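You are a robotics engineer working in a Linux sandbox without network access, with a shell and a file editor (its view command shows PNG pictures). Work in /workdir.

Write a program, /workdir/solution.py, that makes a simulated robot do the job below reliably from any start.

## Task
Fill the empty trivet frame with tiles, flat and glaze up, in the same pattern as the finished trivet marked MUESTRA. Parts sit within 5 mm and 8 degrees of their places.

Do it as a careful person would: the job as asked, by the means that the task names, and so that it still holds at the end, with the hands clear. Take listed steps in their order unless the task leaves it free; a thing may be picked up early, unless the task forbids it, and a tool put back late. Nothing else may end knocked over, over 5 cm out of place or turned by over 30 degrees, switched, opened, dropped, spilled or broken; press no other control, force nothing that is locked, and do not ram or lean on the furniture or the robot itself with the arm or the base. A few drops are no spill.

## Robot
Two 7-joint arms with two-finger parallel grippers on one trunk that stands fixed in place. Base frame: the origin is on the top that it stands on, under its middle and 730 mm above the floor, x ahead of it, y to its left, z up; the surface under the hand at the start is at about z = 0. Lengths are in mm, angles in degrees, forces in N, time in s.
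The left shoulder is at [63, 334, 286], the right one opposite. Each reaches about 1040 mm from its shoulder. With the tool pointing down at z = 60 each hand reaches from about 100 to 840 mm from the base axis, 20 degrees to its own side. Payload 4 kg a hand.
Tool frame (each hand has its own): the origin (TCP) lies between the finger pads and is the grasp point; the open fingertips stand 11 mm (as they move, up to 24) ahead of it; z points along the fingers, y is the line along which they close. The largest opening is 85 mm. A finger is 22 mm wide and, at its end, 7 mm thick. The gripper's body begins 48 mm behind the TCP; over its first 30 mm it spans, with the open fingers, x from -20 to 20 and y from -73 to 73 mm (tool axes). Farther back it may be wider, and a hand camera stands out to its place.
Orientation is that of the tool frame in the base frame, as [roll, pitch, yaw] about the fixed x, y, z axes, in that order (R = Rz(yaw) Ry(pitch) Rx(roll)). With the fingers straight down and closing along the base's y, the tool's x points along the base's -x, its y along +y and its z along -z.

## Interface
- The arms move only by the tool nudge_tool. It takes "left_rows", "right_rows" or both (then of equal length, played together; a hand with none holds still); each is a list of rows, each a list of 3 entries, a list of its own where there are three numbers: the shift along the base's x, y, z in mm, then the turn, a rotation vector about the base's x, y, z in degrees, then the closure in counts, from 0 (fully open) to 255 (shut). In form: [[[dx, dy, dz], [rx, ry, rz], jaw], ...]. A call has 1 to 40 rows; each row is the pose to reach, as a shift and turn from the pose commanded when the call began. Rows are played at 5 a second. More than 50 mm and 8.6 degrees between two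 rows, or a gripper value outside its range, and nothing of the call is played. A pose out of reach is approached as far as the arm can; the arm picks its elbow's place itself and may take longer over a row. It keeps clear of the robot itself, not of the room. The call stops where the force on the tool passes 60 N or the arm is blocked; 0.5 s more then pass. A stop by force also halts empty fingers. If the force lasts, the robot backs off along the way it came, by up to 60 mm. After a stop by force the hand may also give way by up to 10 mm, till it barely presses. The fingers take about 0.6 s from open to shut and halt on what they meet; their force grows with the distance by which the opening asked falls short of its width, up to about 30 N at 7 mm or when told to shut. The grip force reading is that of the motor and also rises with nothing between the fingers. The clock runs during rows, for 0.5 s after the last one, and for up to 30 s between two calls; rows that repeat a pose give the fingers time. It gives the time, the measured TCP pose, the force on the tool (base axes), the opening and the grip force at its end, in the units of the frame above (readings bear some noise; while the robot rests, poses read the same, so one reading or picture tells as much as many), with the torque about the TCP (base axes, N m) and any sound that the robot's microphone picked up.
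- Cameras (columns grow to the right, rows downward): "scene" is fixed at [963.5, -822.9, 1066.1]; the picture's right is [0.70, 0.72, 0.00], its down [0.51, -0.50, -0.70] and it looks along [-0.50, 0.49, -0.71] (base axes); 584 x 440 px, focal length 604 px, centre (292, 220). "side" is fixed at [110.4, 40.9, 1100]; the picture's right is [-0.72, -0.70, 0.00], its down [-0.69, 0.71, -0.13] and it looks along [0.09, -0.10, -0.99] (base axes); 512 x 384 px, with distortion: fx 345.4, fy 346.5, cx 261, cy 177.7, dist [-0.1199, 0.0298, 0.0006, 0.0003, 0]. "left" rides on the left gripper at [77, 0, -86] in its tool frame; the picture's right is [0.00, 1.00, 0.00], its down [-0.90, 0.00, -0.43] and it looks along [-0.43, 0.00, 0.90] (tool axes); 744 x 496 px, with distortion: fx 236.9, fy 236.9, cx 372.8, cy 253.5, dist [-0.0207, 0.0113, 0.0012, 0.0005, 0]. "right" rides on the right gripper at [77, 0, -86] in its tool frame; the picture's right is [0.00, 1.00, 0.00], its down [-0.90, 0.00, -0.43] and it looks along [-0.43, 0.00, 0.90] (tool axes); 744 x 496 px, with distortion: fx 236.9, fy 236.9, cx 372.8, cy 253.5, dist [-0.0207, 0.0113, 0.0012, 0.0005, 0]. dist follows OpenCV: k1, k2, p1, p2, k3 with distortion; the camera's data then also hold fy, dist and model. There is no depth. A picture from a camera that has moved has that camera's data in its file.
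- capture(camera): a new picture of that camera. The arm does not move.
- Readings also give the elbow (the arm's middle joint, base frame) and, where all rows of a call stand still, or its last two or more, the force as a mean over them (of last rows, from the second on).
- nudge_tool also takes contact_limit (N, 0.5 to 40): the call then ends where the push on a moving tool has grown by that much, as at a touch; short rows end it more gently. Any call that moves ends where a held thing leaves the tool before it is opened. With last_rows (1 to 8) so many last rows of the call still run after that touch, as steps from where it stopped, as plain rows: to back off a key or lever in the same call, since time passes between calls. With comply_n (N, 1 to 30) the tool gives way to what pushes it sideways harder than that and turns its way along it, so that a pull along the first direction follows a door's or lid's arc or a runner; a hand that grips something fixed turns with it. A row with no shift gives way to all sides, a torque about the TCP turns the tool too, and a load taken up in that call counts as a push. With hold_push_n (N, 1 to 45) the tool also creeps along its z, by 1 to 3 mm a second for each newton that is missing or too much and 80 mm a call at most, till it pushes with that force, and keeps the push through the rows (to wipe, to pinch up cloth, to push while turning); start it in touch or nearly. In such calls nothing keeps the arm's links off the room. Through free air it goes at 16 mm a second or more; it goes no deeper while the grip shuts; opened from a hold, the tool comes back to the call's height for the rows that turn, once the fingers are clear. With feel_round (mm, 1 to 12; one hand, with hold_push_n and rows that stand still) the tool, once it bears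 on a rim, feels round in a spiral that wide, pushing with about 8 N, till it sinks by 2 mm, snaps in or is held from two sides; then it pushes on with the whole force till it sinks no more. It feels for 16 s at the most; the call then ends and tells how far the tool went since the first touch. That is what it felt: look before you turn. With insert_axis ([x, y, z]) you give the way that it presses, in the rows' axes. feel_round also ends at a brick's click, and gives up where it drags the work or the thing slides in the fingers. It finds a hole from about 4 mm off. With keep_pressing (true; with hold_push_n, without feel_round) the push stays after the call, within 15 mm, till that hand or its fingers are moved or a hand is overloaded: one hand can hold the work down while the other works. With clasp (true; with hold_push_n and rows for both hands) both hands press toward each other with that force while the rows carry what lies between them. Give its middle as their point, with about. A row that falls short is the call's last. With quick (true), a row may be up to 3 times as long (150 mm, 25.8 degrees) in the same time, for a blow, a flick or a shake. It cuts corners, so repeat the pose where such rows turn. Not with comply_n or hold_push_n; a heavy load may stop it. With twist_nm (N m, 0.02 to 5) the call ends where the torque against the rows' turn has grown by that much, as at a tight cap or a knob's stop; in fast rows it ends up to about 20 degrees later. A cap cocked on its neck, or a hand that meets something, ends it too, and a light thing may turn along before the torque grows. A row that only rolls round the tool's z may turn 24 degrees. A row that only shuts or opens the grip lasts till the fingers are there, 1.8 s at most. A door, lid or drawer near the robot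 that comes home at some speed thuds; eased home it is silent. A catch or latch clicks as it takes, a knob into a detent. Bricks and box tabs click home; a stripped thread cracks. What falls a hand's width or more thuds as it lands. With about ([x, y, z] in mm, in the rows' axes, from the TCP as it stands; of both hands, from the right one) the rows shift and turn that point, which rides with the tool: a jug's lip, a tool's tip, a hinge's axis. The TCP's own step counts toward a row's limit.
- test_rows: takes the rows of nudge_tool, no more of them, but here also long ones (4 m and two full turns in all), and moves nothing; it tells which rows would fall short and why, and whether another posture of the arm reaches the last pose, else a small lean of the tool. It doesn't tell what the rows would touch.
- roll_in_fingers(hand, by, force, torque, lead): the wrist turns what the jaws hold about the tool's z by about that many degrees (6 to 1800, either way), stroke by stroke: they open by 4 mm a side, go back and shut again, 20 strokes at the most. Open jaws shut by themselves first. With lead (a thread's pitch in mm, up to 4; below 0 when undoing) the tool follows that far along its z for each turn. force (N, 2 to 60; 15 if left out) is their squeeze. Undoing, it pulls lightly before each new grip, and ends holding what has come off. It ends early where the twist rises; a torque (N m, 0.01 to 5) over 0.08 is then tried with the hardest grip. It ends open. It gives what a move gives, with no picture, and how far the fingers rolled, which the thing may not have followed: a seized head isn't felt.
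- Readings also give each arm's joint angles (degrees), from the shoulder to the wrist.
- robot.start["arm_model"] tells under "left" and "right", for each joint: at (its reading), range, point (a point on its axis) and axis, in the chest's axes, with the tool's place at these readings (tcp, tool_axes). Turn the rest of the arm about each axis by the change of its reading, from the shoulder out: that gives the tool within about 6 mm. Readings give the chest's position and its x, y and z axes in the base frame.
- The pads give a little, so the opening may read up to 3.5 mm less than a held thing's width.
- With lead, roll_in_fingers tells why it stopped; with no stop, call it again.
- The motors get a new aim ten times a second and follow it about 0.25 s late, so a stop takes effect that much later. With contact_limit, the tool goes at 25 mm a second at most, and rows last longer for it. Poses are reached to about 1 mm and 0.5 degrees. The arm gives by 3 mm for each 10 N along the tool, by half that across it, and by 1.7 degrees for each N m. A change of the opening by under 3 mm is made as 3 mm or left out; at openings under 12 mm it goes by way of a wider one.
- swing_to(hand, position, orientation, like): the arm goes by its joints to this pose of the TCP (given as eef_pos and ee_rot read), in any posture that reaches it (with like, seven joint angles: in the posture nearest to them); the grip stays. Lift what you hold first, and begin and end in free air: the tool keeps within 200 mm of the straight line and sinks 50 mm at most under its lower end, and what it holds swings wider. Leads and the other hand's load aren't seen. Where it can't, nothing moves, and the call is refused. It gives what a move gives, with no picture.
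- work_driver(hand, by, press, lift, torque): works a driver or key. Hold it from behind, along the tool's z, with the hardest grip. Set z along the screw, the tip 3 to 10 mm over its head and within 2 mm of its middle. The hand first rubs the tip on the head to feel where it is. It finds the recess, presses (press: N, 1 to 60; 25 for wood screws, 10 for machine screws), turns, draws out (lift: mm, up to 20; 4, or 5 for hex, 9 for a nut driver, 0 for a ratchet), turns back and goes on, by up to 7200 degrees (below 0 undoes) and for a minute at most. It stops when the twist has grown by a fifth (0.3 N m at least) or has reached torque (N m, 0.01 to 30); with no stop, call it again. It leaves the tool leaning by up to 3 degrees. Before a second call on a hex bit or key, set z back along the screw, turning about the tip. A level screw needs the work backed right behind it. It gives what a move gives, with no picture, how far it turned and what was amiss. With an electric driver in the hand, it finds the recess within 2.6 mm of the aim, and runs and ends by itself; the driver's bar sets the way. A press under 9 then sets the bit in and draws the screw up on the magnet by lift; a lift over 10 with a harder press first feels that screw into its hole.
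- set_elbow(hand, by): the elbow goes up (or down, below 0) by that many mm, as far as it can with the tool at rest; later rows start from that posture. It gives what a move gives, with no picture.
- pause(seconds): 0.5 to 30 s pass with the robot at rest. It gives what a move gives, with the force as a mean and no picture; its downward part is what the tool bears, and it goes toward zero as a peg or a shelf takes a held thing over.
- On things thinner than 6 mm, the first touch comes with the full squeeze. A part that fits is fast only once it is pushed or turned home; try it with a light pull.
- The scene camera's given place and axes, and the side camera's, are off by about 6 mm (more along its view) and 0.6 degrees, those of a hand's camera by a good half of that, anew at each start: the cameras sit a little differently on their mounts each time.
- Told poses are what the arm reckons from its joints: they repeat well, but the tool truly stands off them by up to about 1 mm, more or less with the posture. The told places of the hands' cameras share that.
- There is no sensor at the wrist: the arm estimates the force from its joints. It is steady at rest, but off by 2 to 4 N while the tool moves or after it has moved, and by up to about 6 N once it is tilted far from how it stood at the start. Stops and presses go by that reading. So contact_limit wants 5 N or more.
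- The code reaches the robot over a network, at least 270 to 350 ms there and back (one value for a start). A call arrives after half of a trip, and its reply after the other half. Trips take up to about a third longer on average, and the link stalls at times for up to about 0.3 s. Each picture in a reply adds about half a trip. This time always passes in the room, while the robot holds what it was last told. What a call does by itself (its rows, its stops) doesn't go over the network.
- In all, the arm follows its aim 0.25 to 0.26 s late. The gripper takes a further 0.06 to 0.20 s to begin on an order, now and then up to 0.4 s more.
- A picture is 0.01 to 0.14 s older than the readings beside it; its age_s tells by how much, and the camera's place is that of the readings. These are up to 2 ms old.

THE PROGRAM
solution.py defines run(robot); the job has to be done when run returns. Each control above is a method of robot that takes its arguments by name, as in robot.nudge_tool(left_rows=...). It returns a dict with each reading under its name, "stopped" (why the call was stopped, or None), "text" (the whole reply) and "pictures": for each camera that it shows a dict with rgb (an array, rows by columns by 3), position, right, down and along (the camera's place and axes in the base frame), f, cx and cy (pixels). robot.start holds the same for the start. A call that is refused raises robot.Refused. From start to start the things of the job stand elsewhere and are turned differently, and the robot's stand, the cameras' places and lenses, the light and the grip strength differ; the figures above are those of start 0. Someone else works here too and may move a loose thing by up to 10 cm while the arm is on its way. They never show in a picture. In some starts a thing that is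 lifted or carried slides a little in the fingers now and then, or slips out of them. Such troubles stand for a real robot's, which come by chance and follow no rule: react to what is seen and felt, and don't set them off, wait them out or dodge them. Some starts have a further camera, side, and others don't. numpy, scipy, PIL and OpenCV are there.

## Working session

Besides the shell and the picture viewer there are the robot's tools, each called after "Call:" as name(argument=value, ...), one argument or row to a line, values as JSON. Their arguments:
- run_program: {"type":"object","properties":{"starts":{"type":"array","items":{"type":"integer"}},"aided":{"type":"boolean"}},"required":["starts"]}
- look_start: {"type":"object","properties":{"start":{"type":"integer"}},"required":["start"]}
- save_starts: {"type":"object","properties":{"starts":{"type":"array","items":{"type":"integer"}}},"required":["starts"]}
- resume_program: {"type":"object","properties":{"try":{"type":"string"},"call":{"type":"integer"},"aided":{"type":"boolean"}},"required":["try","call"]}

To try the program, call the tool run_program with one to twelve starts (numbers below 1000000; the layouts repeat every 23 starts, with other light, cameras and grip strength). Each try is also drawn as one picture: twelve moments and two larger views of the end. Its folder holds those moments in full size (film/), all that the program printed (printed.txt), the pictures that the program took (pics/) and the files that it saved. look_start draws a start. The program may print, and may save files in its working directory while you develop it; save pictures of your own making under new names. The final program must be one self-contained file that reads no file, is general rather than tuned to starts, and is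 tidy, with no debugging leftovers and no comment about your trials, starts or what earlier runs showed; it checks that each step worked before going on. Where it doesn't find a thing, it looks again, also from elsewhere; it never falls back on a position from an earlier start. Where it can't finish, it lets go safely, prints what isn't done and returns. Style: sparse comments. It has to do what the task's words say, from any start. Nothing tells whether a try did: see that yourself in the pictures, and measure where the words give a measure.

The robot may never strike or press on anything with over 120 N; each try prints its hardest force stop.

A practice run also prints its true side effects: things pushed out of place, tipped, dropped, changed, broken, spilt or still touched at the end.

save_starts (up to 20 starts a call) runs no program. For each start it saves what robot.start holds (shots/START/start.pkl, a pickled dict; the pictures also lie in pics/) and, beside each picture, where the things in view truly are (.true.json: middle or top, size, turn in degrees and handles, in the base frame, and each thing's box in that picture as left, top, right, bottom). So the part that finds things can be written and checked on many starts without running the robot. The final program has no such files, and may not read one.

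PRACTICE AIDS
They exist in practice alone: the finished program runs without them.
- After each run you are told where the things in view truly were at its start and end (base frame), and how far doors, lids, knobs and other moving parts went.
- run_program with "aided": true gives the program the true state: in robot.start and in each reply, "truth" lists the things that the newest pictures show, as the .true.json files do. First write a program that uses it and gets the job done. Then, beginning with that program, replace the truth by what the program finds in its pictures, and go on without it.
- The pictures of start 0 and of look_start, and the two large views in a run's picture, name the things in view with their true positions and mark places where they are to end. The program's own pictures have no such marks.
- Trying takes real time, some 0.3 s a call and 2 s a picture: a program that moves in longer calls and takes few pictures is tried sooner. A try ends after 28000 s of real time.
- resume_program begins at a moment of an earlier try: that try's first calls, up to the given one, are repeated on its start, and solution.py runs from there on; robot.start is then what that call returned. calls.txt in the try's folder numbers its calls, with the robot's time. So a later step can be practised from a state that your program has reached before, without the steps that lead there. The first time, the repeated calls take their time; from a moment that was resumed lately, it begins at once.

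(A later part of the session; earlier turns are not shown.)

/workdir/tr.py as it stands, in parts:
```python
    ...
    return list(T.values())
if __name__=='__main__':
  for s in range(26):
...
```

```bash
cd /workdir; ls runs/003_start0 runs/003_start0/pics; sed "s/'truth'.*//" runs/003_start0/printed.txt | cut -c1-700
```

```text
runs/003_start0:
calls.txt
film
film.png
log.pkl
pics
printed.txt
solution.py

runs/003_start0/pics:
000_left.json
000_left.png
000_right.json
000_right.png
000_scene.json
000_scene.png
000_side.json
000_side.png
002_left.json
002_left.png
005_left.json
005_left.png
007_left.json
007_left.png
010_left.json
010_left.png
012_left.json
012_left.png
015_left.json
015_left.png
017_left.json
017_left.png
018_scene.json
018_scene.png
020_left.json
020_left.png
023_left.json
023_left.png
025_left.json
025_left.png
048_left.json
048_left.png
go left [300 -96 250] err [-0.1  0.2  0.4] [ 0.2 -0.   0. ] F [0.6, -1.1, -0.3] op 85.3 j [52.8, 27.8, -12.2, 81.3, 6.1, 71.7, 114.4] None [] t 2.4 1.8
t: 2.4
left_eef_pos: [299.9, -95.8, 250.4]
left_ee_rot: [179.8, 0.0, 180.0]
left_contact_force: [0.6, -1.1, -0.3]
left_moment: [0.08, 0.01, 0.05]
left_opening: 85.3
left_grasp_force: 0.1
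left_joint angles: [52.8, 27.8, -12.2, 81.3, 6.1, 71.7, 114.4]
left_elbow: [182.0, 178.0, 658.8]
right_eef_pos: [390.8, -564.9, 292.9]
right_ee_rot: [180.0, 0.0, -180.0]
right_contact_force: [-0.1, 0.0, 0.1]
right_moment: [0.01, -0.02, 0.02]
right_opening: 85.3
right_grasp_force: 0.1
right_joint angles: [-17.7, 14.7, 23.2, 93.0, -6.0, 73.6, -138.1]
right_elbow: [162.0, -368.8, 691.9]
left joints allow a turn about the tool's z of: [100.0, -340.0]
chest position: [0.1, 0.0, 285.7]
chest axes: [[1.0, 0.0, 0.0], [0.0, 1.0, 0.0], [0.0, 0.0, 1.0]]
dict_keys(['stopped', 'text', 't', 'left_eef_pos', 'left_ee_rot', 'left_contact_force', 'left_moment', 'left_opening', 'left_grasp_force', 'left_joint angles', 'left_elbow', 'right_eef_pos', 'right_ee_rot', 'right_contact_force', 'right_moment', 'right_opening', 'right_grasp_force', 'right_joint angles', 'right_elbow', "left joints allow a turn about the tool's z of", 'chest position', 'chest axes', 
taken
go left [252 -96  70] err [-0.5  0.1 -0.8] [-0.2  0.1  0.1] F [-0.3, -2.6, 1.3] op 85.3 j [58.6, 38.9, -10.5, 100.6, 9.7, 41.2, 105.9] None [] t 5.0 1.7
go left [252 -96  70] err [ 0.7 -0.2  0.3] [-0.1 -0.   0. ] F [-0.3, -2.8, 0.7] op 85.3 j [74.3, 38.5, 13.5, 101.0, -12.7, 41.9, 35.8] None [] t 9.2 2.6
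go left [252 -96  70] err [ 0.   0.2 -0.1] [-0.18  0.13 -0.1 ] F [1.3, -1.4, 0.3] op 85.3 j [88.4, 41.9, 35.7, 101.7, -32.5, 47.0, -26.8] None [] t 13.0 2.4
go left [252 -96  70] err [-0.2 -0.2  0.7] [ 0.  -0.1  0. ] F [-0.1, -2.8, -0.6] op 85.3 j [74.7, 38.4, 13.7, 101.1, -12.6, 41.9, 35.4] None [] t 16.7 2.3
go left [252 -96 130] err [ 0.4  0.  -0.3] [-0.1 -0.1 -0. ] F [0.8, -1.0, 0.6] op 85.3 j [59.0, 33.0, -9.9, 97.2, 7.0, 50.2, 108.2] None [] t 20.8 2.6
go left [252 -96 130] err [0.4 0.4 0. ] [-0.1 -0.1  0. ] F [0.4, -1.9, 0.6] op 85.3 j [37.9, 40.7, -44.9, 96.4, 33.4, 57.0, 175.4] None [] t 24.8 2.6
go left [ 500 -113  110] err [-69.5   5.    4.6] [0.1 0.1 0.1] F [1.8, -0.4, 0.3] op 85.3 j [21.6, 85.5, -106.8, 72.4, 90.7, 107.4, 175.3] None [] t 28.4 2.1
go left [ 500 -113  110] err [ 0.1 -0.2  1.1] [ 0.1 -0.2  0.2] F [-1.0, -1.4, 0.7] op 85.3 j [21.2, 80.1, -94.7, 58.5, 84.2, 99.2, 99.1] None [] t 32.5 2.8
go left [ 500 -113  110] err [-0.4 -0.3 -0.1] [-0.  -0.  -0.1] F [0.4, -1.4, -0.6] op 85.3 j [21.0, 78.6, -91.2, 58.5, 80.8, 96.9, 9.8] None [] t 36.8 2.7
go left [252 -96  70] err [-0.7  0.4 -0.6] [ 0.   0.2 -0.2] F [0.2, 0.6, 0.6] op 85.3 j [26.5, 83.0, -96.6, 99.1, 81.9, 95.3, 53.8] None [] t 40.8 2.7
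go left [252 -96  70] err [ 0.5 -0.4  0.5] [ 0.   0.2 -0.1] F [-0.2, 0.9, -0.1] op 85.3 j [26.5, 82.9, -96.6, 98.8, 81.8, 95.3, 54.0] None [] t 42.1 1.1
go left [252 -96  70] err [ 0.3 -0.4 -0.6] [ 0.   0.2 -0.1] F [-0.1, 0.4, -0.5] op 85.3 j [26.5, 83.0, -96.5, 98.9, 81.9, 95.2, 53.9] None [] t 43.3 0.9
go left [252 -96  70] err [0.1 0.5 0.7] [ 0.  -0.5  0.4] F [-1.5, -0.3, 0.1] op 85.3 j [26.7, 82.6, -96.3, 99.4, 82.0, 95.3, 52.8] None [] t 44.6 0.9
go left [252.2 -95.8  70. ] err [-0.3  0.4 -0.3] [-0.   0.2 -0.3] F [-0.8, 0.1, 0.3] op 85.3 j [26.4, 82.9, -96.5, 99.1, 81.8, 95.1, 53.8] None [] t 45.9 0.9
go left [252.4 -95.6  70. ] err [ 0.4 -0.5 -0.2] [-0.   0.2  0. ] F [-1.0, -0.2, 0.5] op 85.3 j [26.4, 82.9, -96.4, 98.9, 81.8, 95.1, 53.5] None [] t 47.1 1.0
go left [252.6 -95.4  70. ] err [0.2 0.1 0.1] [ 0.  -0.3  0.2] F [-1.2, -0.9, 0.2] op 85.3 j [26.5, 82.6, -96.2, 99.2, 81.9, 95.1, 52.7] None [] t 48.4 0.9
go left [252.3 -95.7  70. ] err [-0.5 -0.4 -0.2] [ 0.  -0.3  0. ] F [-0.9, -1.5, 0.6] op 85.3 j [26.7, 82.6, -96.2, 99.1, 81.9, 95.1, 53.1] None [] t 49.7 0.9
go left [252 -96  70] err [0.4 0.6 0.1] [ 0.   0.2 -0.1] F [0.1, -2.1, 1.0] op 85.3 j [26.4, 82.8, -96.4, 99.0, 81.6, 95.0, 53.9] None [] t 51.0 1.0
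go left [252 -96  70] err [-0.3 -0.3  0.2] [ 0.   0.2 -0.1] F [-0.2, -1.9, 0.7] op 65.2 j [26.5, 82.7, -96.3, 98.9, 81.6, 95.0, 53.9] None [] t 52.3 1.0
go left [252 -96  70] err [-0.3 -0.3  0.2] [ 0.   0.2 -0.1] F [-0.1, -1.9, 0.7] op 52.5 j [26.5, 82.7, -96.4, 98.9, 81.6, 95.0, 53.9] None [] t 53.5 0.9
go left [252 -96  70] err [0.2 0.1 0. ] [ 0.1 -0.4  0.3] F [-0.7, -2.5, 2.0] op 45.2 j [26.7, 82.4, -96.0, 99.1, 81.8, 95.0, 53.2] None [] t 54.8 0.9
go left [252 -96  70] err [ 0.3  0.3 -0.2] [-0.2 -0.   0.3] F [-0.5, -2.2, 2.0] op 38.3 j [26.3, 82.6, -96.2, 99.3, 81.8, 94.7, 53.3] None [] t 56.0 0.9
go left [252 -96  70] err [ 0.3  0.3 -0.3] [-0.2  0.  -0.2] F [-0.5, -1.6, 2.4] op 31.3 j [26.3, 82.6, -96.2, 99.3, 81.8, 94.7, 53.8] None [] t 57.3 1.0
go left [252 -96  70] err [-0.3 -0.5 -0.1] [ 0.1  0.4 -0.2] F [-0.2, -1.9, 2.4] op 25.2 j [26.5, 82.7, -96.2, 98.7, 81.4, 94.9, 54.2] None [] t 58.5 0.9
go left [252 -96  70] err [-0.1  0.3  0.2] [ 0.1 -0.4  0.2] F [-0.3, -1.7, 1.7] op 18.3 j [26.7, 82.3, -95.9, 99.1, 81.7, 94.8, 53.2] None [] t 59.8 0.9
go left [252 -96  70] err [-0.2  0.4  0.1] [-0.2  0.  -0.3] F [-0.4, -1.6, 1.6] op 0.0 j [26.3, 82.5, -96.1, 99.3, 81.7, 94.6, 53.9] None [] t 61.6 1.3
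go left [520 100  60] err [ 0.2 -0.3 -0.2] [0.4 0.2 0.2] F [-1.1, -3.3, 1.9] op 0.0 j [-8.4, 86.7, -98.5, 88.9, 86.7, 99.0, 98.8] None [] t 65.0 2.3
go left [520 100  28] err [-0.1  0.3  0.3] [ 0.1 -0.3  0.2] F [0.1, -2.0, 0.1] op 0.0 j [-9.0, 89.5, -96.6, 90.6, 89.8, 96.6, 98.2] None [] t 66.2 0.9
go left [520 100  26] err [-0.2  0.1  0.2] [-0.3  0.1 -0.3] F [-0.1, -2.7, 0.0] op 0.0 j [-9.2, 89.9, -96.6, 90.5, 89.7, 96.3, 99.0] None [] t 67.7 1.1
go left [520 100  25] err [ 0.3 -0.2 -0.3] [0.2 0.2 0.1] F [0.3, -2.1, -0.9] op 0.0 j [-8.8, 89.8, -96.2, 90.0, 89.7, 96.4, 98.7] None [] t 69.1 1.2
go left [520 100  24] err [ 0.1 -0.1  0.6] [-0.2 -0.2  0.1] F [0.4, -1.6, -0.8] op 0.0 j [-9.1, 89.8, -96.3, 90.6, 89.9, 96.1, 98.5] None [] t 70.6 1.1
go left [520 100  23] err [ 0.3 -0.2  0.7] [0.1 0.  0.1] F [1.5, -3.0, 1.6] op 0.0 j [-8.9, 89.8, -96.1, 90.2, 89.8, 96.2, 98.6] None [] t 72.0 1.1
go left [520 100  22] err [ 0.2 -0.2  1.7] [-0.1 -0.1 -0.4] F [0.7, -2.5, 4.7] op 0.0 j [-9.0, 89.8, -96.1, 90.4, 89.8, 96.0, 99.0] None [] t 73.5 1.3
go left [520 100  21] err [0.2 0.  2.7] [-0.1 -0.1 -0. ] F [-0.5, -1.5, 8.6] op 0.0 j [-9.1, 89.8, -96.0, 90.5, 89.8, 95.9, 98.6] None [] t 75.0 1.4
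go left [520 100  20] err [ 0.2 -0.2  3.7] [ 0.2 -0.   0. ] F [-1.6, 0.4, 15.7] op 0.0 j [-8.9, 89.7, -95.8, 90.2, 89.7, 96.0, 98.6] None [] t 76.4 1.2
go left [520 100  60] err [-1.2  0.1 -9.3] [ 0.2  0.2 -0. ] F [0.6, -1.8, -1.6] op 0.0 j [-8.7, 87.6, -98.0, 89.6, 87.4, 98.2, 98.7] None [] t 77.7 1.1
go left [520 100  60] err [-0.1 -0.3 -0.4] [-0.1 -0.1 -0. ] F [-0.3, -2.7, -2.3] op 29.9 j [-8.8, 86.6, -98.4, 89.6, 86.7, 98.3, 98.8] None [] t 79.0 1.0
go left [520 100  28] err [0.6 1.1 0.5] [-0.1  0.1  0.1] F [-1.2, -2.0, -1.1] op 29.9 j [-9.2, 89.6, -96.7, 90.3, 89.5, 96.6, 98.8] None [] t 80.3 1.1
go left [520 100  26] err [-0.6 -0.4  0.3] [-0.1  0.1  0. ] F [-1.1, -1.9, -0.8] op 29.9 j [-9.0, 89.8, -96.5, 90.4, 89.6, 96.4, 98.6] None [] t 81.7 1.0
go left [520 100  25] err [-0.5 -0.4 -0.3] [-0.1  0.1  0. ] F [-1.1, -1.8, -0.9] op 29.9 j [-9.1, 89.9, -96.3, 90.4, 89.7, 96.3, 98.6] None [] t 83.2 1.0
go left [520 100  24] err [ 0.3  0.5 -0.2] [-0.1  0.1  0. ] F [-0.9, -2.0, -0.2] op 29.9 j [-9.1, 89.9, -96.3, 90.4, 89.8, 96.2, 98.7] None [] t 84.6 1.1
go left [520 100  23] err [ 0.3 -0.3  0.7] [ 0.3 -0.3  0. ] F [-0.5, -2.5, -0.6] op 29.9 j [-8.8, 89.7, -96.0, 90.4, 90.0, 96.2, 98.4] None [] t 86.1 1.1
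go left [520 100  22] err [ 0.4 -0.1  1.3] [-0.1 -0.1 -0. ] F [0.4, -4.0, 2.6] op 29.6 j [-9.1, 89.9, -96.1, 90.4, 89.9, 96.0, 98.7] None [] t 87.5 1.1
go left [520 100  21] err [0.4 0.1 2.2] [-0.  0.  0.] F [-1.1, -3.4, 6.6] op 29.9 j [-9.0, 89.8, -96.0, 90.3, 89.8, 96.0, 98.7] None [] t 89.0 1.1
go left [520 100  20] err [ 0.4 -0.1  3.2] [-0.  -0.1  0. ] F [-1.3, -2.0, 12.2] op 29.9 j [-9.0, 89.8, -95.9, 90.3, 89.8, 95.9, 98.6] None [] t 90.5 1.2
go left [520 100  19] err [ 0.6 -0.2  4. ] [-0.1 -0.2  0.1] F [-1.7, -1.6, 18.8] op 30.7 j [-9.1, 89.7, -95.8, 90.5, 89.8, 95.7, 98.6] None [] t 92.0 1.3
go left [520 100  60] err [ -2.   -0.2 -11.3] [-0.1  0.5  0. ] F [-0.6, -2.2, 0.0] op 29.9 j [-8.8, 87.9, -98.1, 89.6, 87.4, 98.1, 98.8] None [] t 93.4 1.1
go left [520 100  60] err [0.  0.9 0.3] [0.3 0.2 0.1] F [-0.4, -0.9, 0.3] op 44.1 j [-8.7, 86.5, -98.3, 89.1, 86.4, 98.7, 99.0] None [] t 94.6 0.9
go left [520 100  28] err [ 0.1 -0.5 -0.5] [ 0.  -0.1  0.1] F [-1.5, -1.8, 1.6] op 44.1 j [-9.0, 89.6, -96.5, 90.4, 89.7, 96.5, 98.5] None [] t 95.9 0.9
go left [520 100  26] err [-0.5  0.2  0.5] [-0.1 -0.2  0.1] F [-1.0, -2.5, 1.3] op 44.1 j [-9.1, 89.7, -96.4, 90.6, 89.8, 96.3, 98.4] None [] t 97.4 1.1
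go left [520 100  25] err [ 0.2  0.  -0.6] [-0.1 -0.1 -0.4] F [-1.6, -2.1, 2.0] op 44.1 j [-9.1, 89.8, -96.2, 90.5, 89.9, 96.1, 99.0] None [] t 98.9 1.0
go left [520 100  24] err [ 0.4 -0.1  0.6] [0.3 0.2 0.1] F [-1.0, -2.0, 1.9] op 44.1 j [-8.8, 89.7, -96.1, 89.9, 89.6, 96.4, 98.8] None [] t 100.4 1.0
go left [520 100  23] err [ 0.4  0.2 -0.6] [-0.1 -0.1  0.1] F [-1.2, -2.1, 1.3] op 44.1 j [-9.1, 89.9, -96.0, 90.5, 90.0, 95.9, 98.5] None [] t 101.9 1.0
go left [520 100  22] err [-0.4 -0.1  0.6] [-0.1 -0.2  0.1] F [-0.4, -1.7, 1.4] op 44.1 j [-9.1, 89.9, -96.0, 90.7, 90.0, 95.9, 98.4] None [] t 103.4 1.2
go left [520 100  21] err [ 0.  -0.2  0.8] [ 0.2  0.1 -0.5] F [-1.1, -0.8, 3.5] op 44.1 j [-8.9, 89.9, -95.8, 90.2, 89.7, 96.0, 99.2] None [] t 104.9 1.0
go left [520 100  20] err [-0.1 -0.4  1.7] [ 0.1  0.1 -0. ] F [-1.7, -0.8, 7.0] op 44.1 j [-9.0, 89.8, -95.7, 90.3, 89.8, 95.9, 98.6] None [] t 106.3 1.1
go left [520 100  19] err [-0.1 -0.5  2.6] [ 0.1  0.1 -0. ] F [-4.3, -1.3, 10.9] op 44.4 j [-8.9, 89.8, -95.7, 90.2, 89.7, 95.8, 98.7] None [] t 107.8 1.2
go left [520 100  18] err [0.4 0.  3.3] [-0.2 -0.   0.4] F [-5.3, -1.8, 16.2] op 46.1 j [-9.3, 89.8, -95.6, 90.6, 89.7, 95.4, 98.3] None [] t 109.8 1.6
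go left [520 100  60] err [-0.2  1.  -8.6] [-0.3 -0.1 -0.2] F [-1.3, -1.1, -0.7] op 43.5 j [-9.1, 87.6, -98.2, 90.0, 87.6, 97.9, 99.0] None [] t 111.0 0.9
go left [520 100  60] err [-0.3 -0.3  0.2] [ 0.2 -0.1  0.1] F [0.0, -2.6, -1.0] op 65.5 j [-8.6, 86.4, -98.2, 89.3, 86.6, 98.5, 98.6] None [] t 112.3 0.9
go left [520 100  28] err [ 0.6  0.7 -0.1] [-0.1  0.3  0.1] F [0.2, -0.5, 2.3] op 65.5 j [-9.1, 89.7, -96.7, 90.0, 89.4, 96.7, 98.9] None [] t 113.5 0.9
go left [520 100  26] err [-0.2 -0.7 -0.2] [ 0.2 -0.1 -0.3] F [-0.6, -0.1, 1.6] op 65.5 j [-8.8, 89.7, -96.3, 90.3, 89.8, 96.5, 98.8] None [] t 115.0 1.3
go left [520 100  25] err [-0.4  0.4 -0.1] [-0.1  0.2  0.2] F [-0.4, -0.1, 1.2] op 65.5 j [-9.1, 89.9, -96.4, 90.3, 89.6, 96.3, 98.6] None [] t 116.5 1.0
go left [520 100  24] err [0.4 0.1 0.6] [ 0.2 -0.2  0.2] F [-0.2, -0.5, 0.7] op 65.5 j [-8.9, 89.7, -96.1, 90.4, 89.9, 96.3, 98.3] None [] t 118.0 1.0
go left [520 100  23] err [-0.1 -0.6 -0.6] [-0.1  0.2 -0.3] F [-0.4, -0.3, 0.3] op 65.5 j [-9.1, 90.0, -96.1, 90.3, 89.8, 96.0, 99.0] None [] t 119.4 1.0
go left [520 100  22] err [0.5 0.2 0.5] [-0.5 -0.2  0.2] F [-0.3, -0.9, 0.3] op 65.5 j [-9.4, 90.0, -96.1, 90.8, 90.0, 95.6, 98.4] None [] t 120.9 1.1
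go left [520 100  21] err [-0.6  0.5  0. ] [ 0.4  0.1 -0.1] F [-0.4, -0.5, -0.8] op 65.5 j [-8.9, 89.8, -95.6, 90.4, 89.8, 96.0, 98.6] None [] t 122.3 1.2
go left [520 100  20] err [-0.2 -0.1  0. ] [-0.  -0.3 -0.1] F [-0.7, -0.4, -0.7] op 65.5 j [-9.1, 90.0, -95.6, 90.8, 90.2, 95.6, 98.5] None [] t 123.9 1.1
go left [520 100  19] err [ 0.2 -0.4 -0.7] [ 0.   0.4 -0.1] F [-0.6, -0.5, -0.7] op 65.5 j [-9.0, 90.1, -95.5, 90.0, 89.7, 95.6, 99.1] None [] t 125.3 1.0
go left [520 100  18] err [ 0.1 -0.3  0.4] [ 0.  -0.3  0.4] F [0.0, -0.1, -1.7] op 65.5 j [-9.1, 90.0, -95.4, 90.8, 90.2, 95.3, 98.0] None [] t 126.8 1.0
go left [520 100  17] err [-0.1  0.   0.2] [-0.  -0.3 -0.1] F [-0.1, -0.9, -0.2] op 65.5 j [-9.2, 90.1, -95.2, 90.8, 90.2, 95.2, 98.5] None [] t 128.2 1.1
go left [520 100  16] err [ 0.2 -0.1  1.1] [ 0.1  0.4 -0.1] F [0.2, -0.7, 2.1] op 66.1 j [-9.0, 90.1, -95.3, 90.0, 89.7, 95.4, 99.1] None [] t 129.7 1.2
go left [520 100  15] err [0.5 0.3 3.1] [ 0.1 -0.1 -0.1] F [0.4, -2.2, 7.9] op 62.3 j [-9.0, 90.5, -95.9, 90.5, 90.5, 96.0, 98.7] None [] t 131.8 1.6
go left [520 100  14] err [ 0.6 -0.1  3.6] [0. 0. 0.] F [-1.8, -1.0, 16.7] op 64.4 j [-9.0, 90.4, -95.8, 90.4, 90.4, 95.8, 98.7] None [] t 133.8 1.6
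go left [520 100  60] err [-1.4  0.4 -9. ] [-0.2  0.  -0. ] F [-0.3, -1.0, 0.6] op 65.5 j [-9.0, 87.6, -98.1, 90.1, 87.5, 97.9, 98.6] stopped in row 3 (left hand): the held thing left the tool; the commanded pose is now the measured one [] t 135.0 0.9
go left [252 -96 100] err [-0.4 -0.5  0.6] [-0.2 -0.2  0.1] F [-0.6, -0.9, -0.6] op 0.0 j [26.6, 79.6, -98.1, 97.8, 78.7, 96.4, 54.1] None [] t 138.0 2.4
go left [252 -96  45] err [ 0.8  0.4 -0.9] [-0.   0.2  0.1] F [0.0, -1.9, 0.4] op 0.0 j [26.2, 84.8, -94.1, 99.8, 84.0, 93.0, 53.5] None [] t 139.4 1.2
go left [252 -96  25] err [0.4 0.1 8.5] [ 0.2 -0.  -0.2] F [0.0, -0.3, 1.5] op 0.0 j [26.4, 85.4, -92.8, 100.0, 84.8, 92.1, 53.5] stopped in row 16 (left hand): the force on the tool changed by as much as was asked; the commanded pose now lies on the row's line, as far along as the tool got [] t 143.6 3.4
t: 143.6
left_eef_pos: [252.4, -95.9, 33.5]
left_ee_rot: [179.8, 0.0, 179.8]
left_contact_force: [0.0, -0.3, 1.5]
left_moment: [0.06, -0.04, 0.0]
left_opening: 0.0
left_grasp_force: 23.2
left_joint angles: [26.4, 85.4, -92.8, 100.0, 84.8, 92.1, 53.5]
left_elbow: [439.9, 154.0, 326.1]
right_eef_pos: [390.8, -564.9, 293.0]
right_ee_rot: [180.0, 0.0, -180.0]
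right_contact_force: [0.3, 0.4, 0.2]
right_moment: [-0.06, 0.06, 0.01]
right_opening: 85.3
right_grasp_force: 0.2
right_joint angles: [-17.7, 14.7, 23.2, 93.0, -6.0, 73.6, -138.1]
right_elbow: [162.0, -368.8, 691.9]
left joints allow a turn about the tool's z of: [120.0, -230.0]
chest position: [0.1, 0.0, 285.7]
chest axes: [[1.0, 0.0, 0.0], [0.0, 1.0, 0.0], [0.0, 0.0, 1.0]]
stopped in row 16 (left hand): the force on the tool changed by as much as was asked; the commanded pose now lies on the row's line, as far along as the tool got
go left [252 -96 100] err [-0.7  0.9  0.7] [ 0.   0.  -0.2] F [-0.5, -2.3, -0.5] op 0.0 j [26.5, 79.3, -97.9, 97.8, 78.3, 96.2, 54.5] None [] t 145.0 1.5
right [180, -421, 40] {'stopped': None, 'text': 'right hand would fall short: row 1 (row 1: joint 4 at its end (1 is at the shoulder); short by 85.0 mm and 0.0 degrees; no clear posture reaches the last pose from here; it does with the tool turned by [11.0, 11.0, 0.0] degrees about the base axes)', 'right hand would fall short': 'row 1 (row 1: joint 4 at its end (1 is at the shoulder); short by 85.0 mm and 0.0 degrees; no clear posture reaches the last pose from here; it does with the tool turned by [11.0, 11.0, 0.0] degrees about the base axes)', 
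right [84, -454, 40] {'stopped': None, 'text': 'right hand would fall short: row 1 (row 1: joint 4 at its end (1 is at the shoulder); short by 124.0 mm and 0.0 degrees; no clear posture reaches the last pose from here; it does with the tool turned by [21.0, 21.0, 0.0] degrees about the base axes)', 'right hand would fall short': 'row 1 (row 1: joint 4 at its end (1 is at the shoulder); short by 124.0 mm and 0.0 degrees; no clear posture reaches the last pose from here; it does with the tool turned by [21.0, 21.0, 0.0] degrees about the base axes)', 
left [207, -287, 40] {'stopped': None, 'text': 'every row is in reach', 'every row is in reach': '', 
left [351, -408, 40] {'stopped': None, 'text': 'left hand would fall short: row 1 (row 1: joint 4 at its end (1 is at the shoulder); short by 62.0 mm and 0.0 degrees; no clear posture reaches the last pose from here; it does with the tool turned by [-30.0, 0.0, 0.0] degrees about the base axes)', 'left hand would fall short': 'row 1 (row 1: joint 4 at its end (1 is at the shoulder); short by 62.0 mm and 0.0 degrees; no clear posture reaches the last pose from here; it does with the tool turned by [-30.0, 0.0, 0.0] degrees about the base axes)', 
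left [177, -297, 40] {'stopped': None, 'text': "left hand would fall short: row 1 (row 1: the arm would meet the robot's body; short by 29.0 mm and 0.0 degrees; no clear posture reaches the last pose from here; it does with the tool turned by [-11.0, 11.0, 0.0] degrees about the base axes)", 'left hand would fall short': "row 1 (row 1: the arm would meet the robot's body; short by 29.0 mm and 0.0 degrees; no clear posture reaches the last pose from here; it does with the tool turned by [-11.0, 11.0, 0.0] degrees about the base axes)", 
```

```bash
cd /workdir; cat > grid.py <<'E'
import sys,cv2,numpy as np
def grid(fs,out,cols=2,scale=1):
    ims=[cv2.imread(f) if isinstance(f,str) else f for f in fs]
    h=max(i.shape[0] for i in ims); w=max(i.shape[1] for i in ims)
    ims=[cv2.copyMakeBorder(i,0,h-i.shape[0],0,w-i.shape[1],0) for i in ims]
    for i,f in zip(ims,fs):
        if isinstance(f,str): cv2.putText(i,f.split('/')[-1][:-4],(5,h-8),0,0.7,(0,255,255),2)
    while len(ims)%cols: ims.append(np.zeros_like(ims[0]))
    g=np.vstack([np.hstack(ims[i:i+cols]) for i in range(0,len(ims),cols)])
    if scale!=1: g=cv2.resize(g,None,fx=scale,fy=scale,interpolation=cv2.INTER_AREA if scale<1 else cv2.INTER_CUBIC)
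    cv2.imwrite(out,g)
if __name__=='__main__': grid(sys.argv[3:],'v/a.png',int(sys.argv[1]),float(sys.argv[2]))
E
P=runs/003_start0/pics; python3 grid.py 2 1 $P/005_left.png $P/010_left.png $P/023_left.png $P/025_left.png $P/048_left.png $P/018_scene.png
```

```text
(no output)
```

View /workdir/v/a.png

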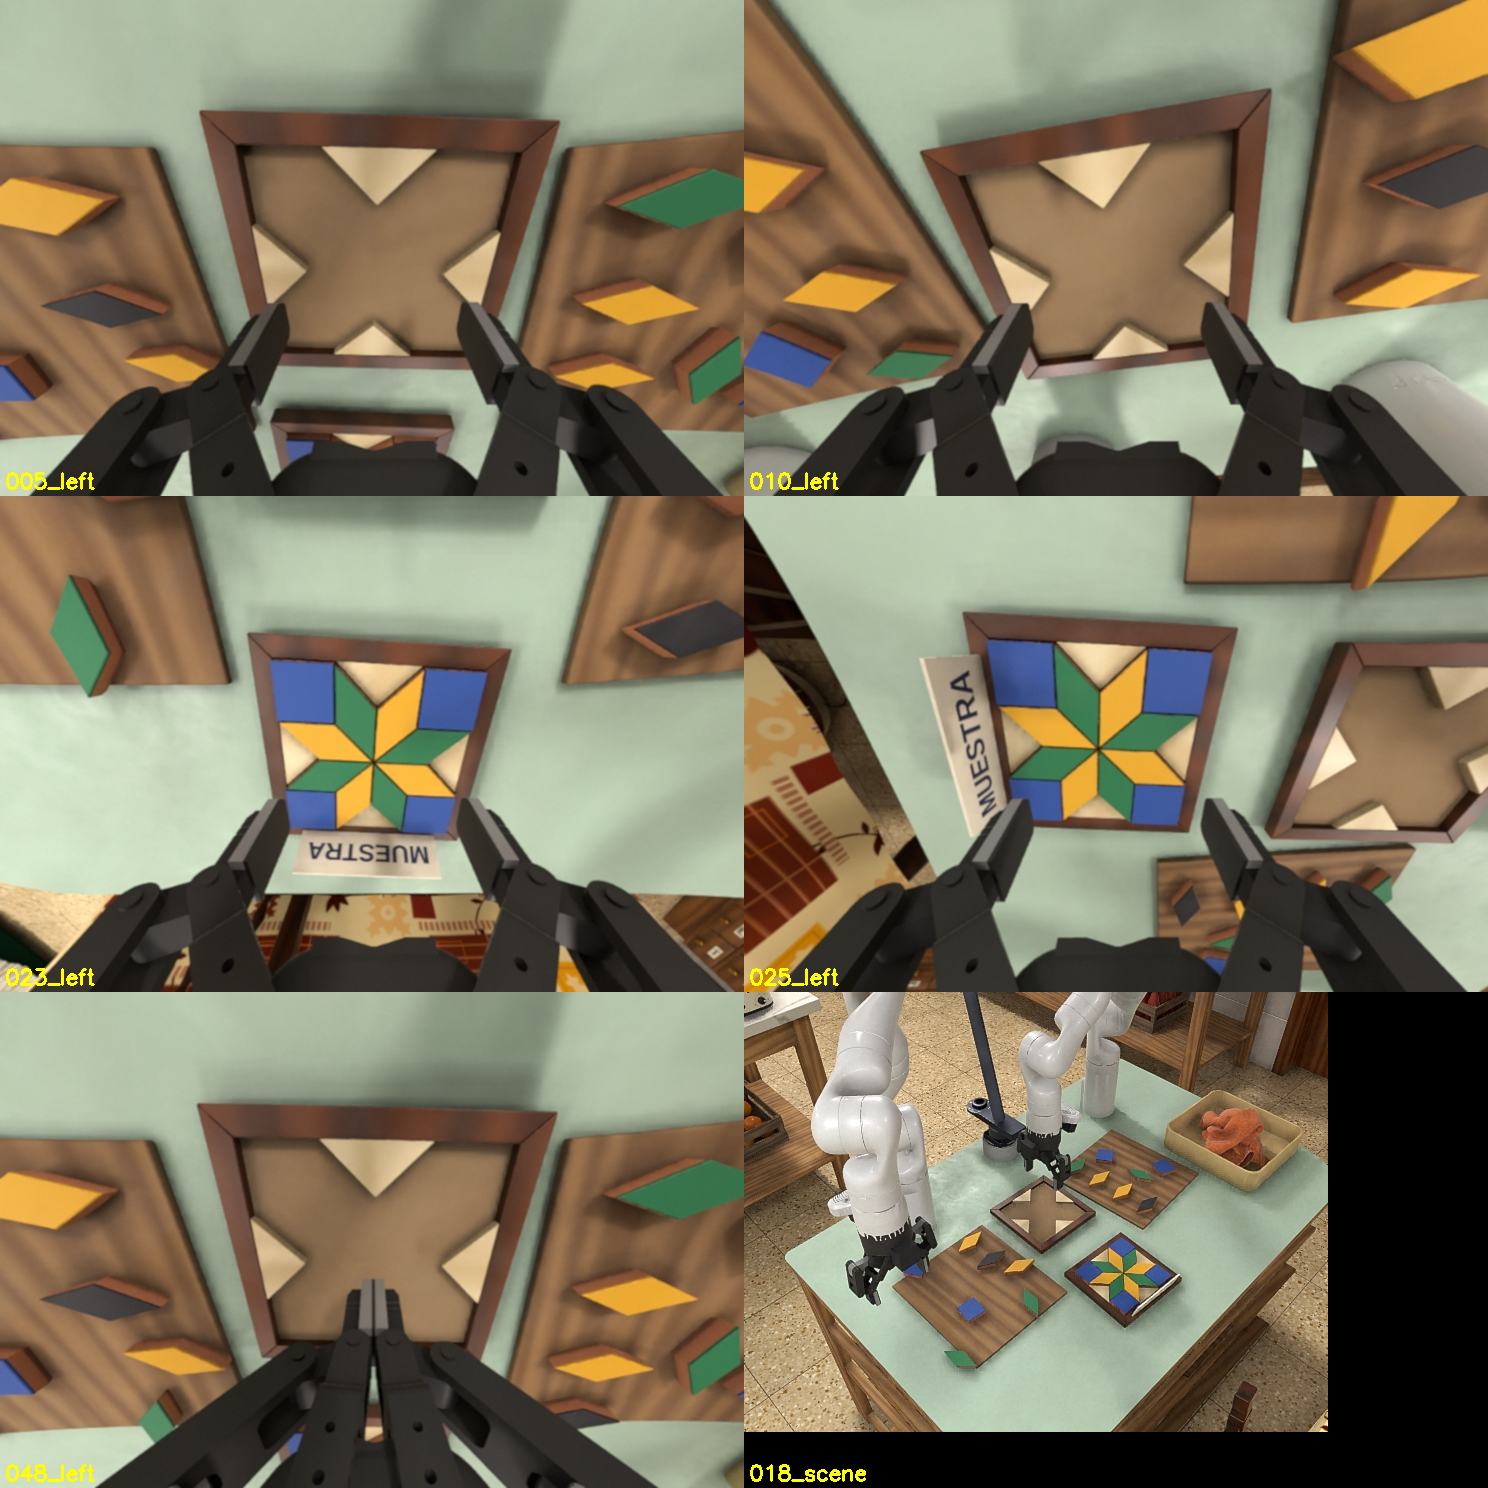

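```bash
cd /workdir; python3 -c "
import cv2,numpy as np
from grid import grid
P='runs/003_start0/pics/'
a=cv2.imread(P+'023_left.png')[125:305,240:520]
b=cv2.imread(P+'005_left.png')[160:340,440:720]
grid([a,b],'v/a.png',1,4)
grid([f'shots/{s}/pics/000_{c}.png' for s in range(1,11) for c in ('left','right')],'v/b.png',4,0.6)
"
```

```text
(no output)
```

View /workdir/v/a.png

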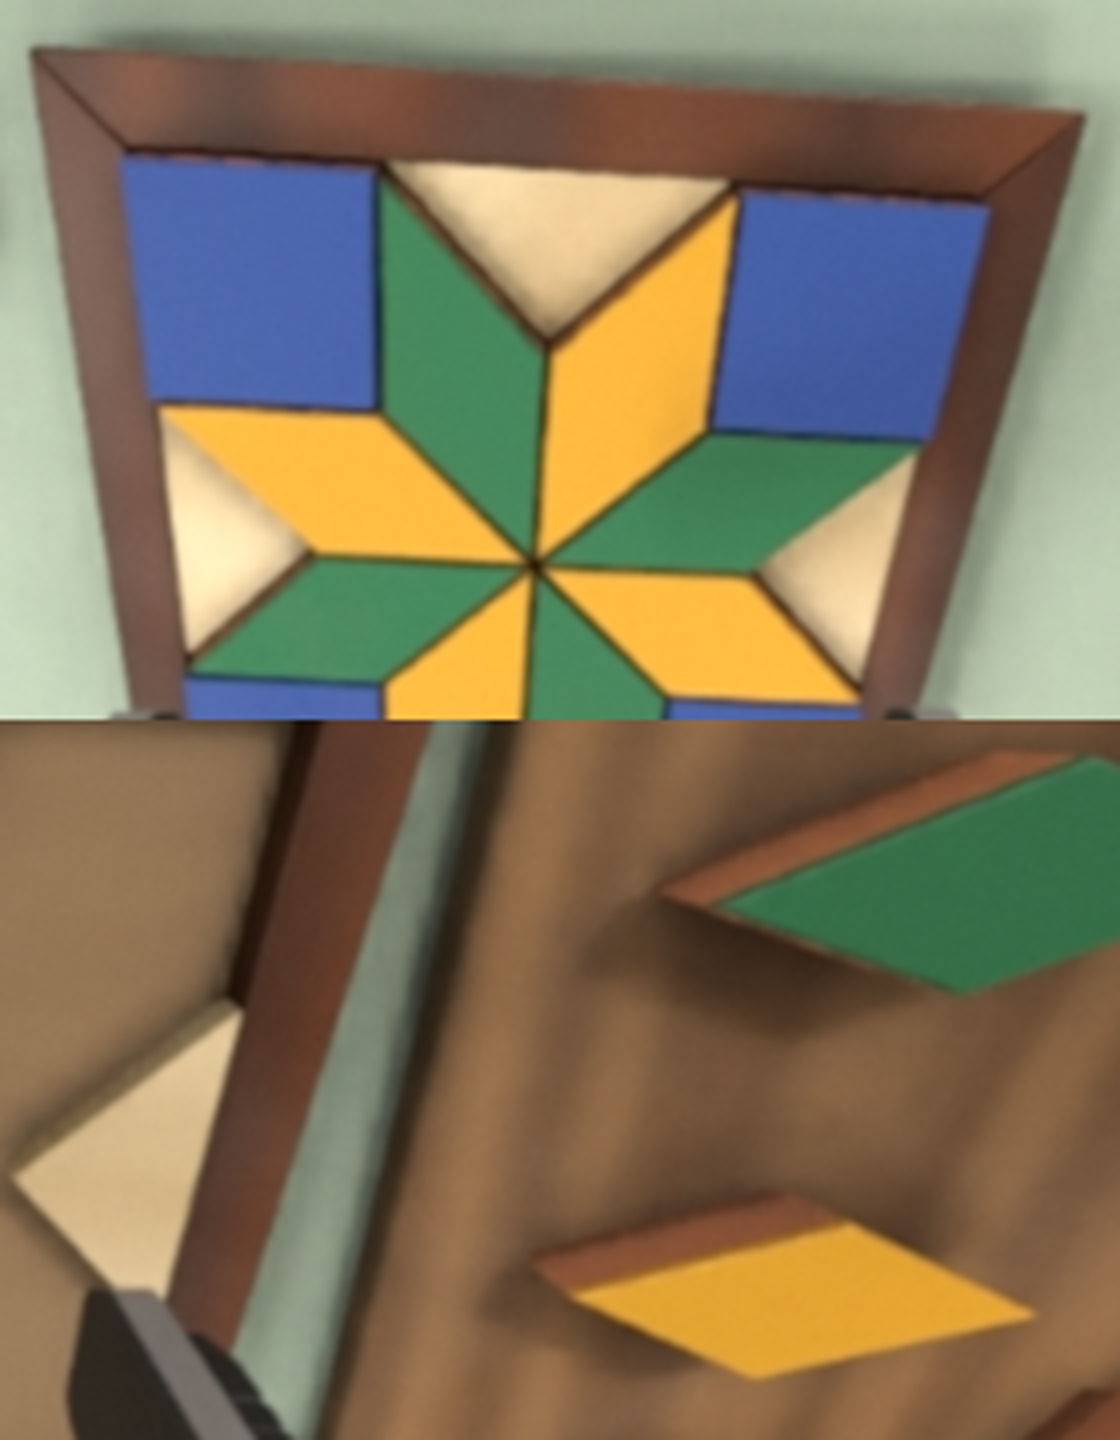

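View /workdir/v/b.png

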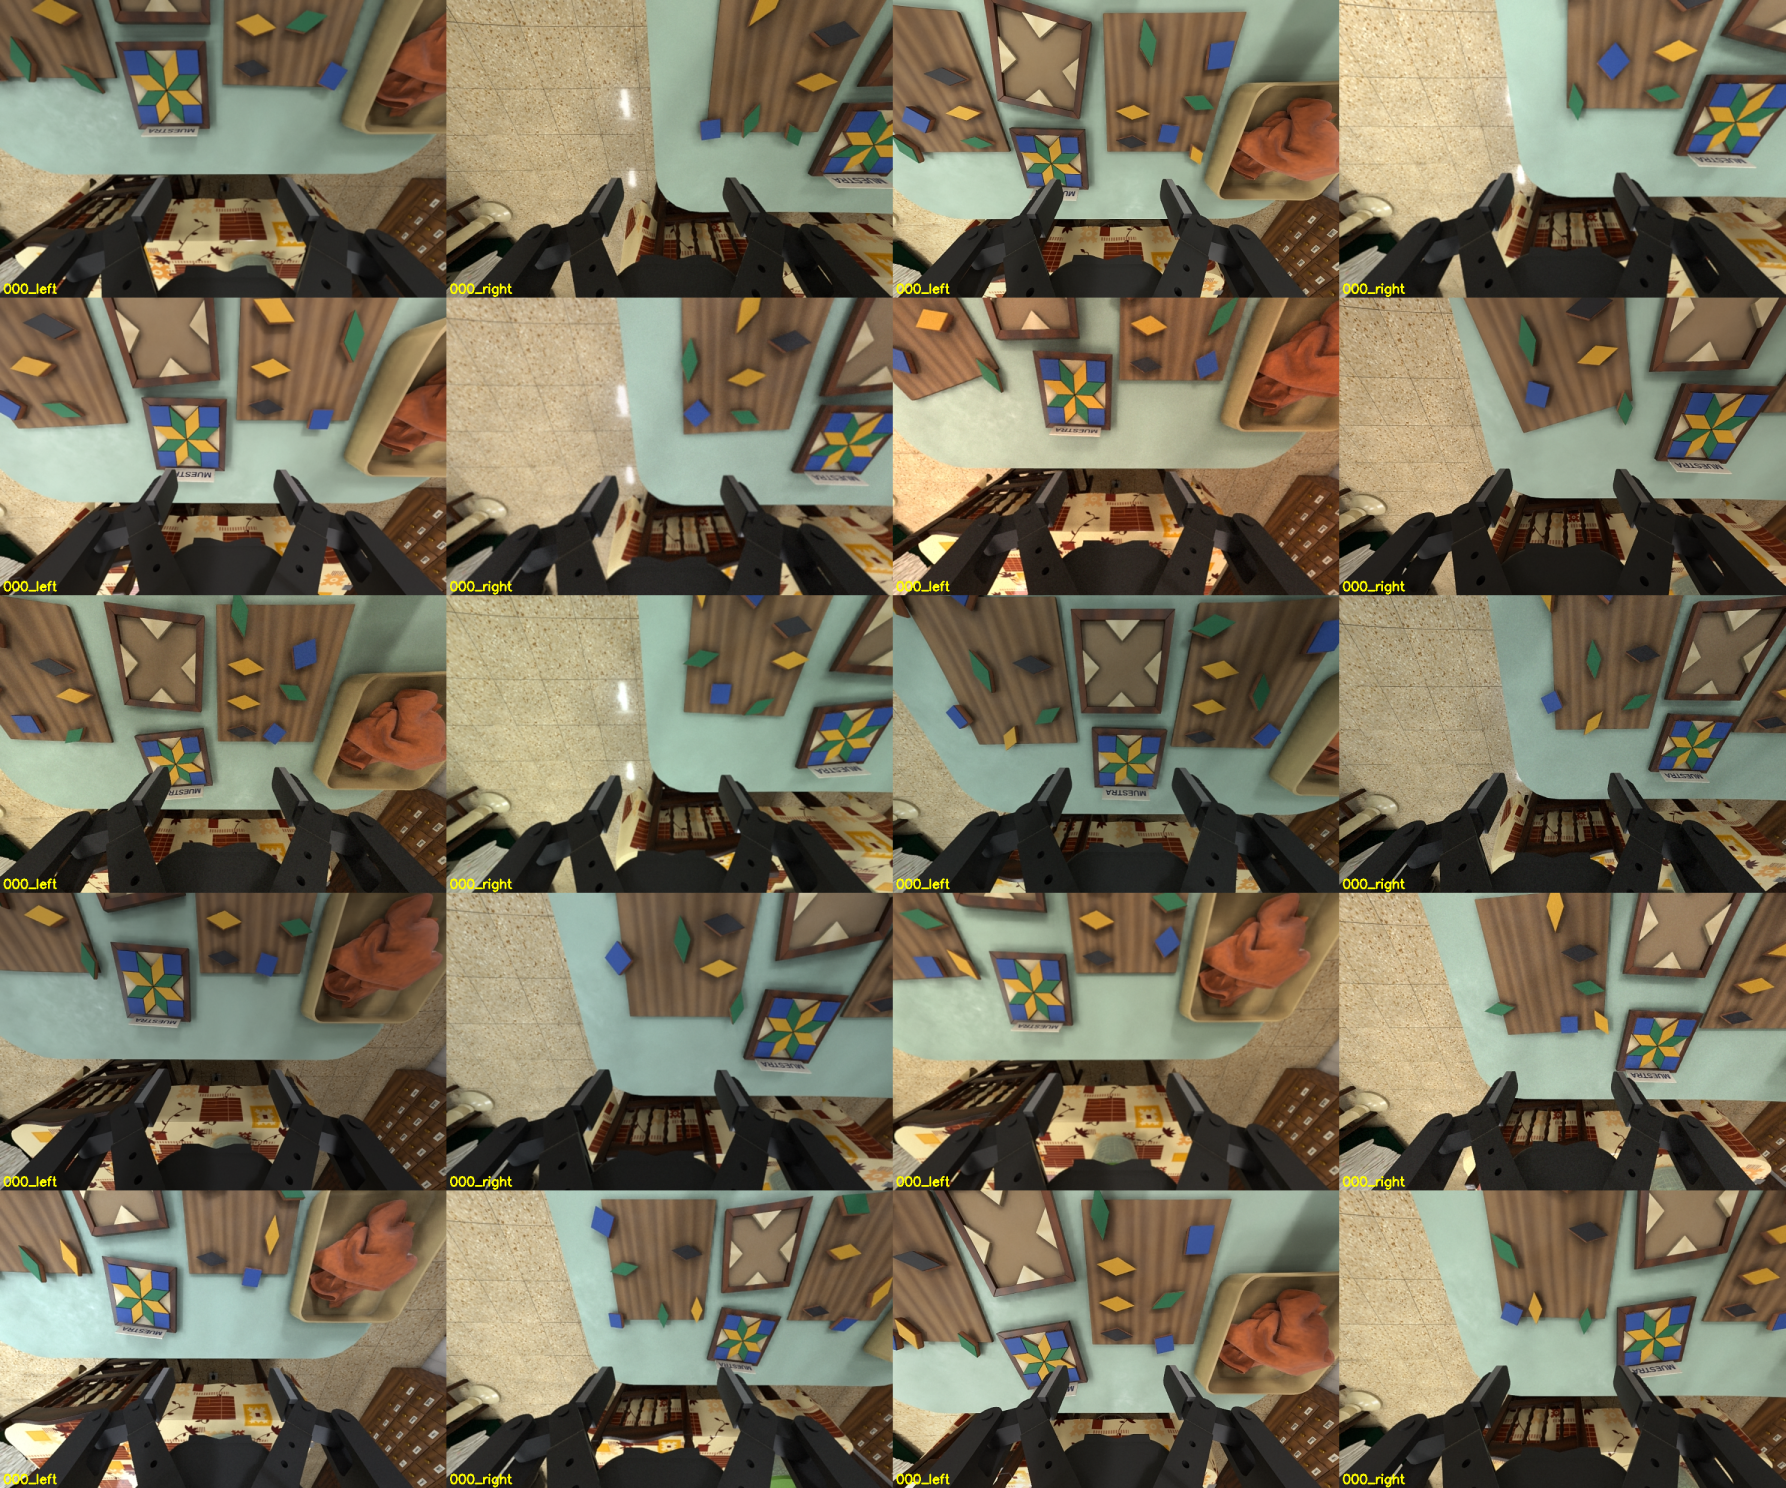

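```bash
cd /workdir; cat > base.py <<'E'
import numpy as np, pickle, time
from scipy.spatial.transform import Rotation as Rot
def down(phi): return Rot.from_euler('xyz',[180,0,phi],degrees=True)
class B:
    def __init__(s,robot):
        s.r=robot; s.st=dict(robot.start); s.jaw={'left':0,'right':0}; s.log=[]
        s.cmd={h:s.pose(h) for h in s.jaw}
    def pose(s,h): return np.array(s.st[h+'_eef_pos'],float),Rot.from_euler('xyz',s.st[h+'_ee_rot'],degrees=True)
    def rows(s,h,p,R,jaw=None,step=40,hold=1):
        p0,R0=s.cmd[h]; d=np.array(p,float)-p0; rv=(R*R0.inv()).as_rotvec(degrees=True)
        n=int(max(1,np.ceil(np.linalg.norm(d)/step),np.ceil(np.linalg.norm(rv)/8)))
        j=s.jaw[h] if jaw is None else jaw
        return [[(d*min(1,k/n)).tolist(),(rv*min(1,k/n)).tolist(),j] for k in range(1,n+1+hold)]
    def go(s,h,p=None,R=None,jaw=None,step=40,hold=1,v=0,**kw):
        if jaw is not None: s.jaw[h]=jaw
        p=s.cmd[h][0] if p is None else np.array(p,float); R=s.cmd[h][1] if R is None else R
        o=s.r.nudge_tool(**{h+'_rows':s.rows(h,p,R,jaw,step,hold)},**kw); s.st.update(o)
        p1,R1=s.pose(h); s.cmd[h]=(p1,R1) if o['stopped'] else (p,R)
        print(np.round(p,1),'e',(p1-p).round(1),(R1*R.inv()).as_rotvec(degrees=True).round(1),'F',o[h+'_contact_force'][2],'op',o[h+'_opening'],o[h+'_grasp_force'],o[h+'_joint angles'] if v else '',o['stopped'] or '',o['t'])
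        return o
    def cap(s,c,tag=''):
        o=s.r.capture(camera=c); s.log.append((tag,c,dict(s.st,**o))); return o
    def save(s): pickle.dump(s.log,open('log.pkl','wb'))
E
cat base.py > solution.py; cat >> solution.py <<'E'
def run(robot):
    b=B(robot); h='left'
    b.go(h,[300,-96,200],down(-100),v=1)
    b.go(h,[252,-96,70],down(0),v=1)
    o=robot.set_elbow(hand=h,by=300); b.st.update(o); print(o['text'][:400])
    print('zero')
    for k in range(4): b.go(h,hold=0)
    print('zero long')
    for k in range(4): b.go(h,hold=6)
    print('ramp x')
    for k in range(1,9): b.go(h,[252+.2*k,-96,70],hold=0)
    print('ramp z')
    for k in range(1,9): b.go(h,[253.6,-96,70-k],hold=0)
    print('updown')
    for st in (10,10,2,2,.5,.5):
        b.go(h,[253.6,-96,70],step=st,hold=0); b.go(h,[253.6,-96,62],step=st,hold=0)
    for phi in (0,-70,-140,60):
        b.go(h,[252,-96,70],down(-30)); b.go(h,[252,-96,70],down(phi),v=1); b.cap(h,'frame')
    C=np.array([252,-96]); u=lambda a:np.array([np.cos(np.radians(a)),np.sin(np.radians(a))])
    for (x,y,phi,sq,ang,rad,phi2) in ((347,90,-67.5,0,-2+22.5,40.65,-2+45),(340,170,-13.5,0,-2-22.5,40.65,-2-45),(363,236,-19,1,-2+45,75.1,-2)):
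        print('pick')
        tip=21.9 if sq else 23.2
        b.go(h,[x,y,90],down(phi),jaw=70 if sq else 110); b.cap(h,'hover')
        b.go(h,[x,y,22-5+tip],step=10); b.cap(h,'low')
        b.go(h,jaw=255,hold=2); b.cap(h,'grip')
        b.go(h,[x,y,70],step=10); b.cap(h,'lift')
        q=C+rad*u(ang)
        b.go(h,[*q,70],down(phi2)); b.go(h,[*q,27+9+tip]); b.cap(h,'over')
        b.go(h,[*q,25+tip],step=3); b.cap(h,'in')
        b.go(h,jaw=115 if sq else 152,hold=2); b.cap(h,'released')
        b.go(h,[*q,90],step=10); b.cap(h,'after')
    b.go(h,[420,230,200],down(-60),jaw=0); b.cap(h,'tub')
    b.go(h,[560,200,200],down(-120),jaw=0); b.cap(h,'tub')
    b.cap('scene');b.cap('side')
    b.save()
E
```

```text
(no output)
```

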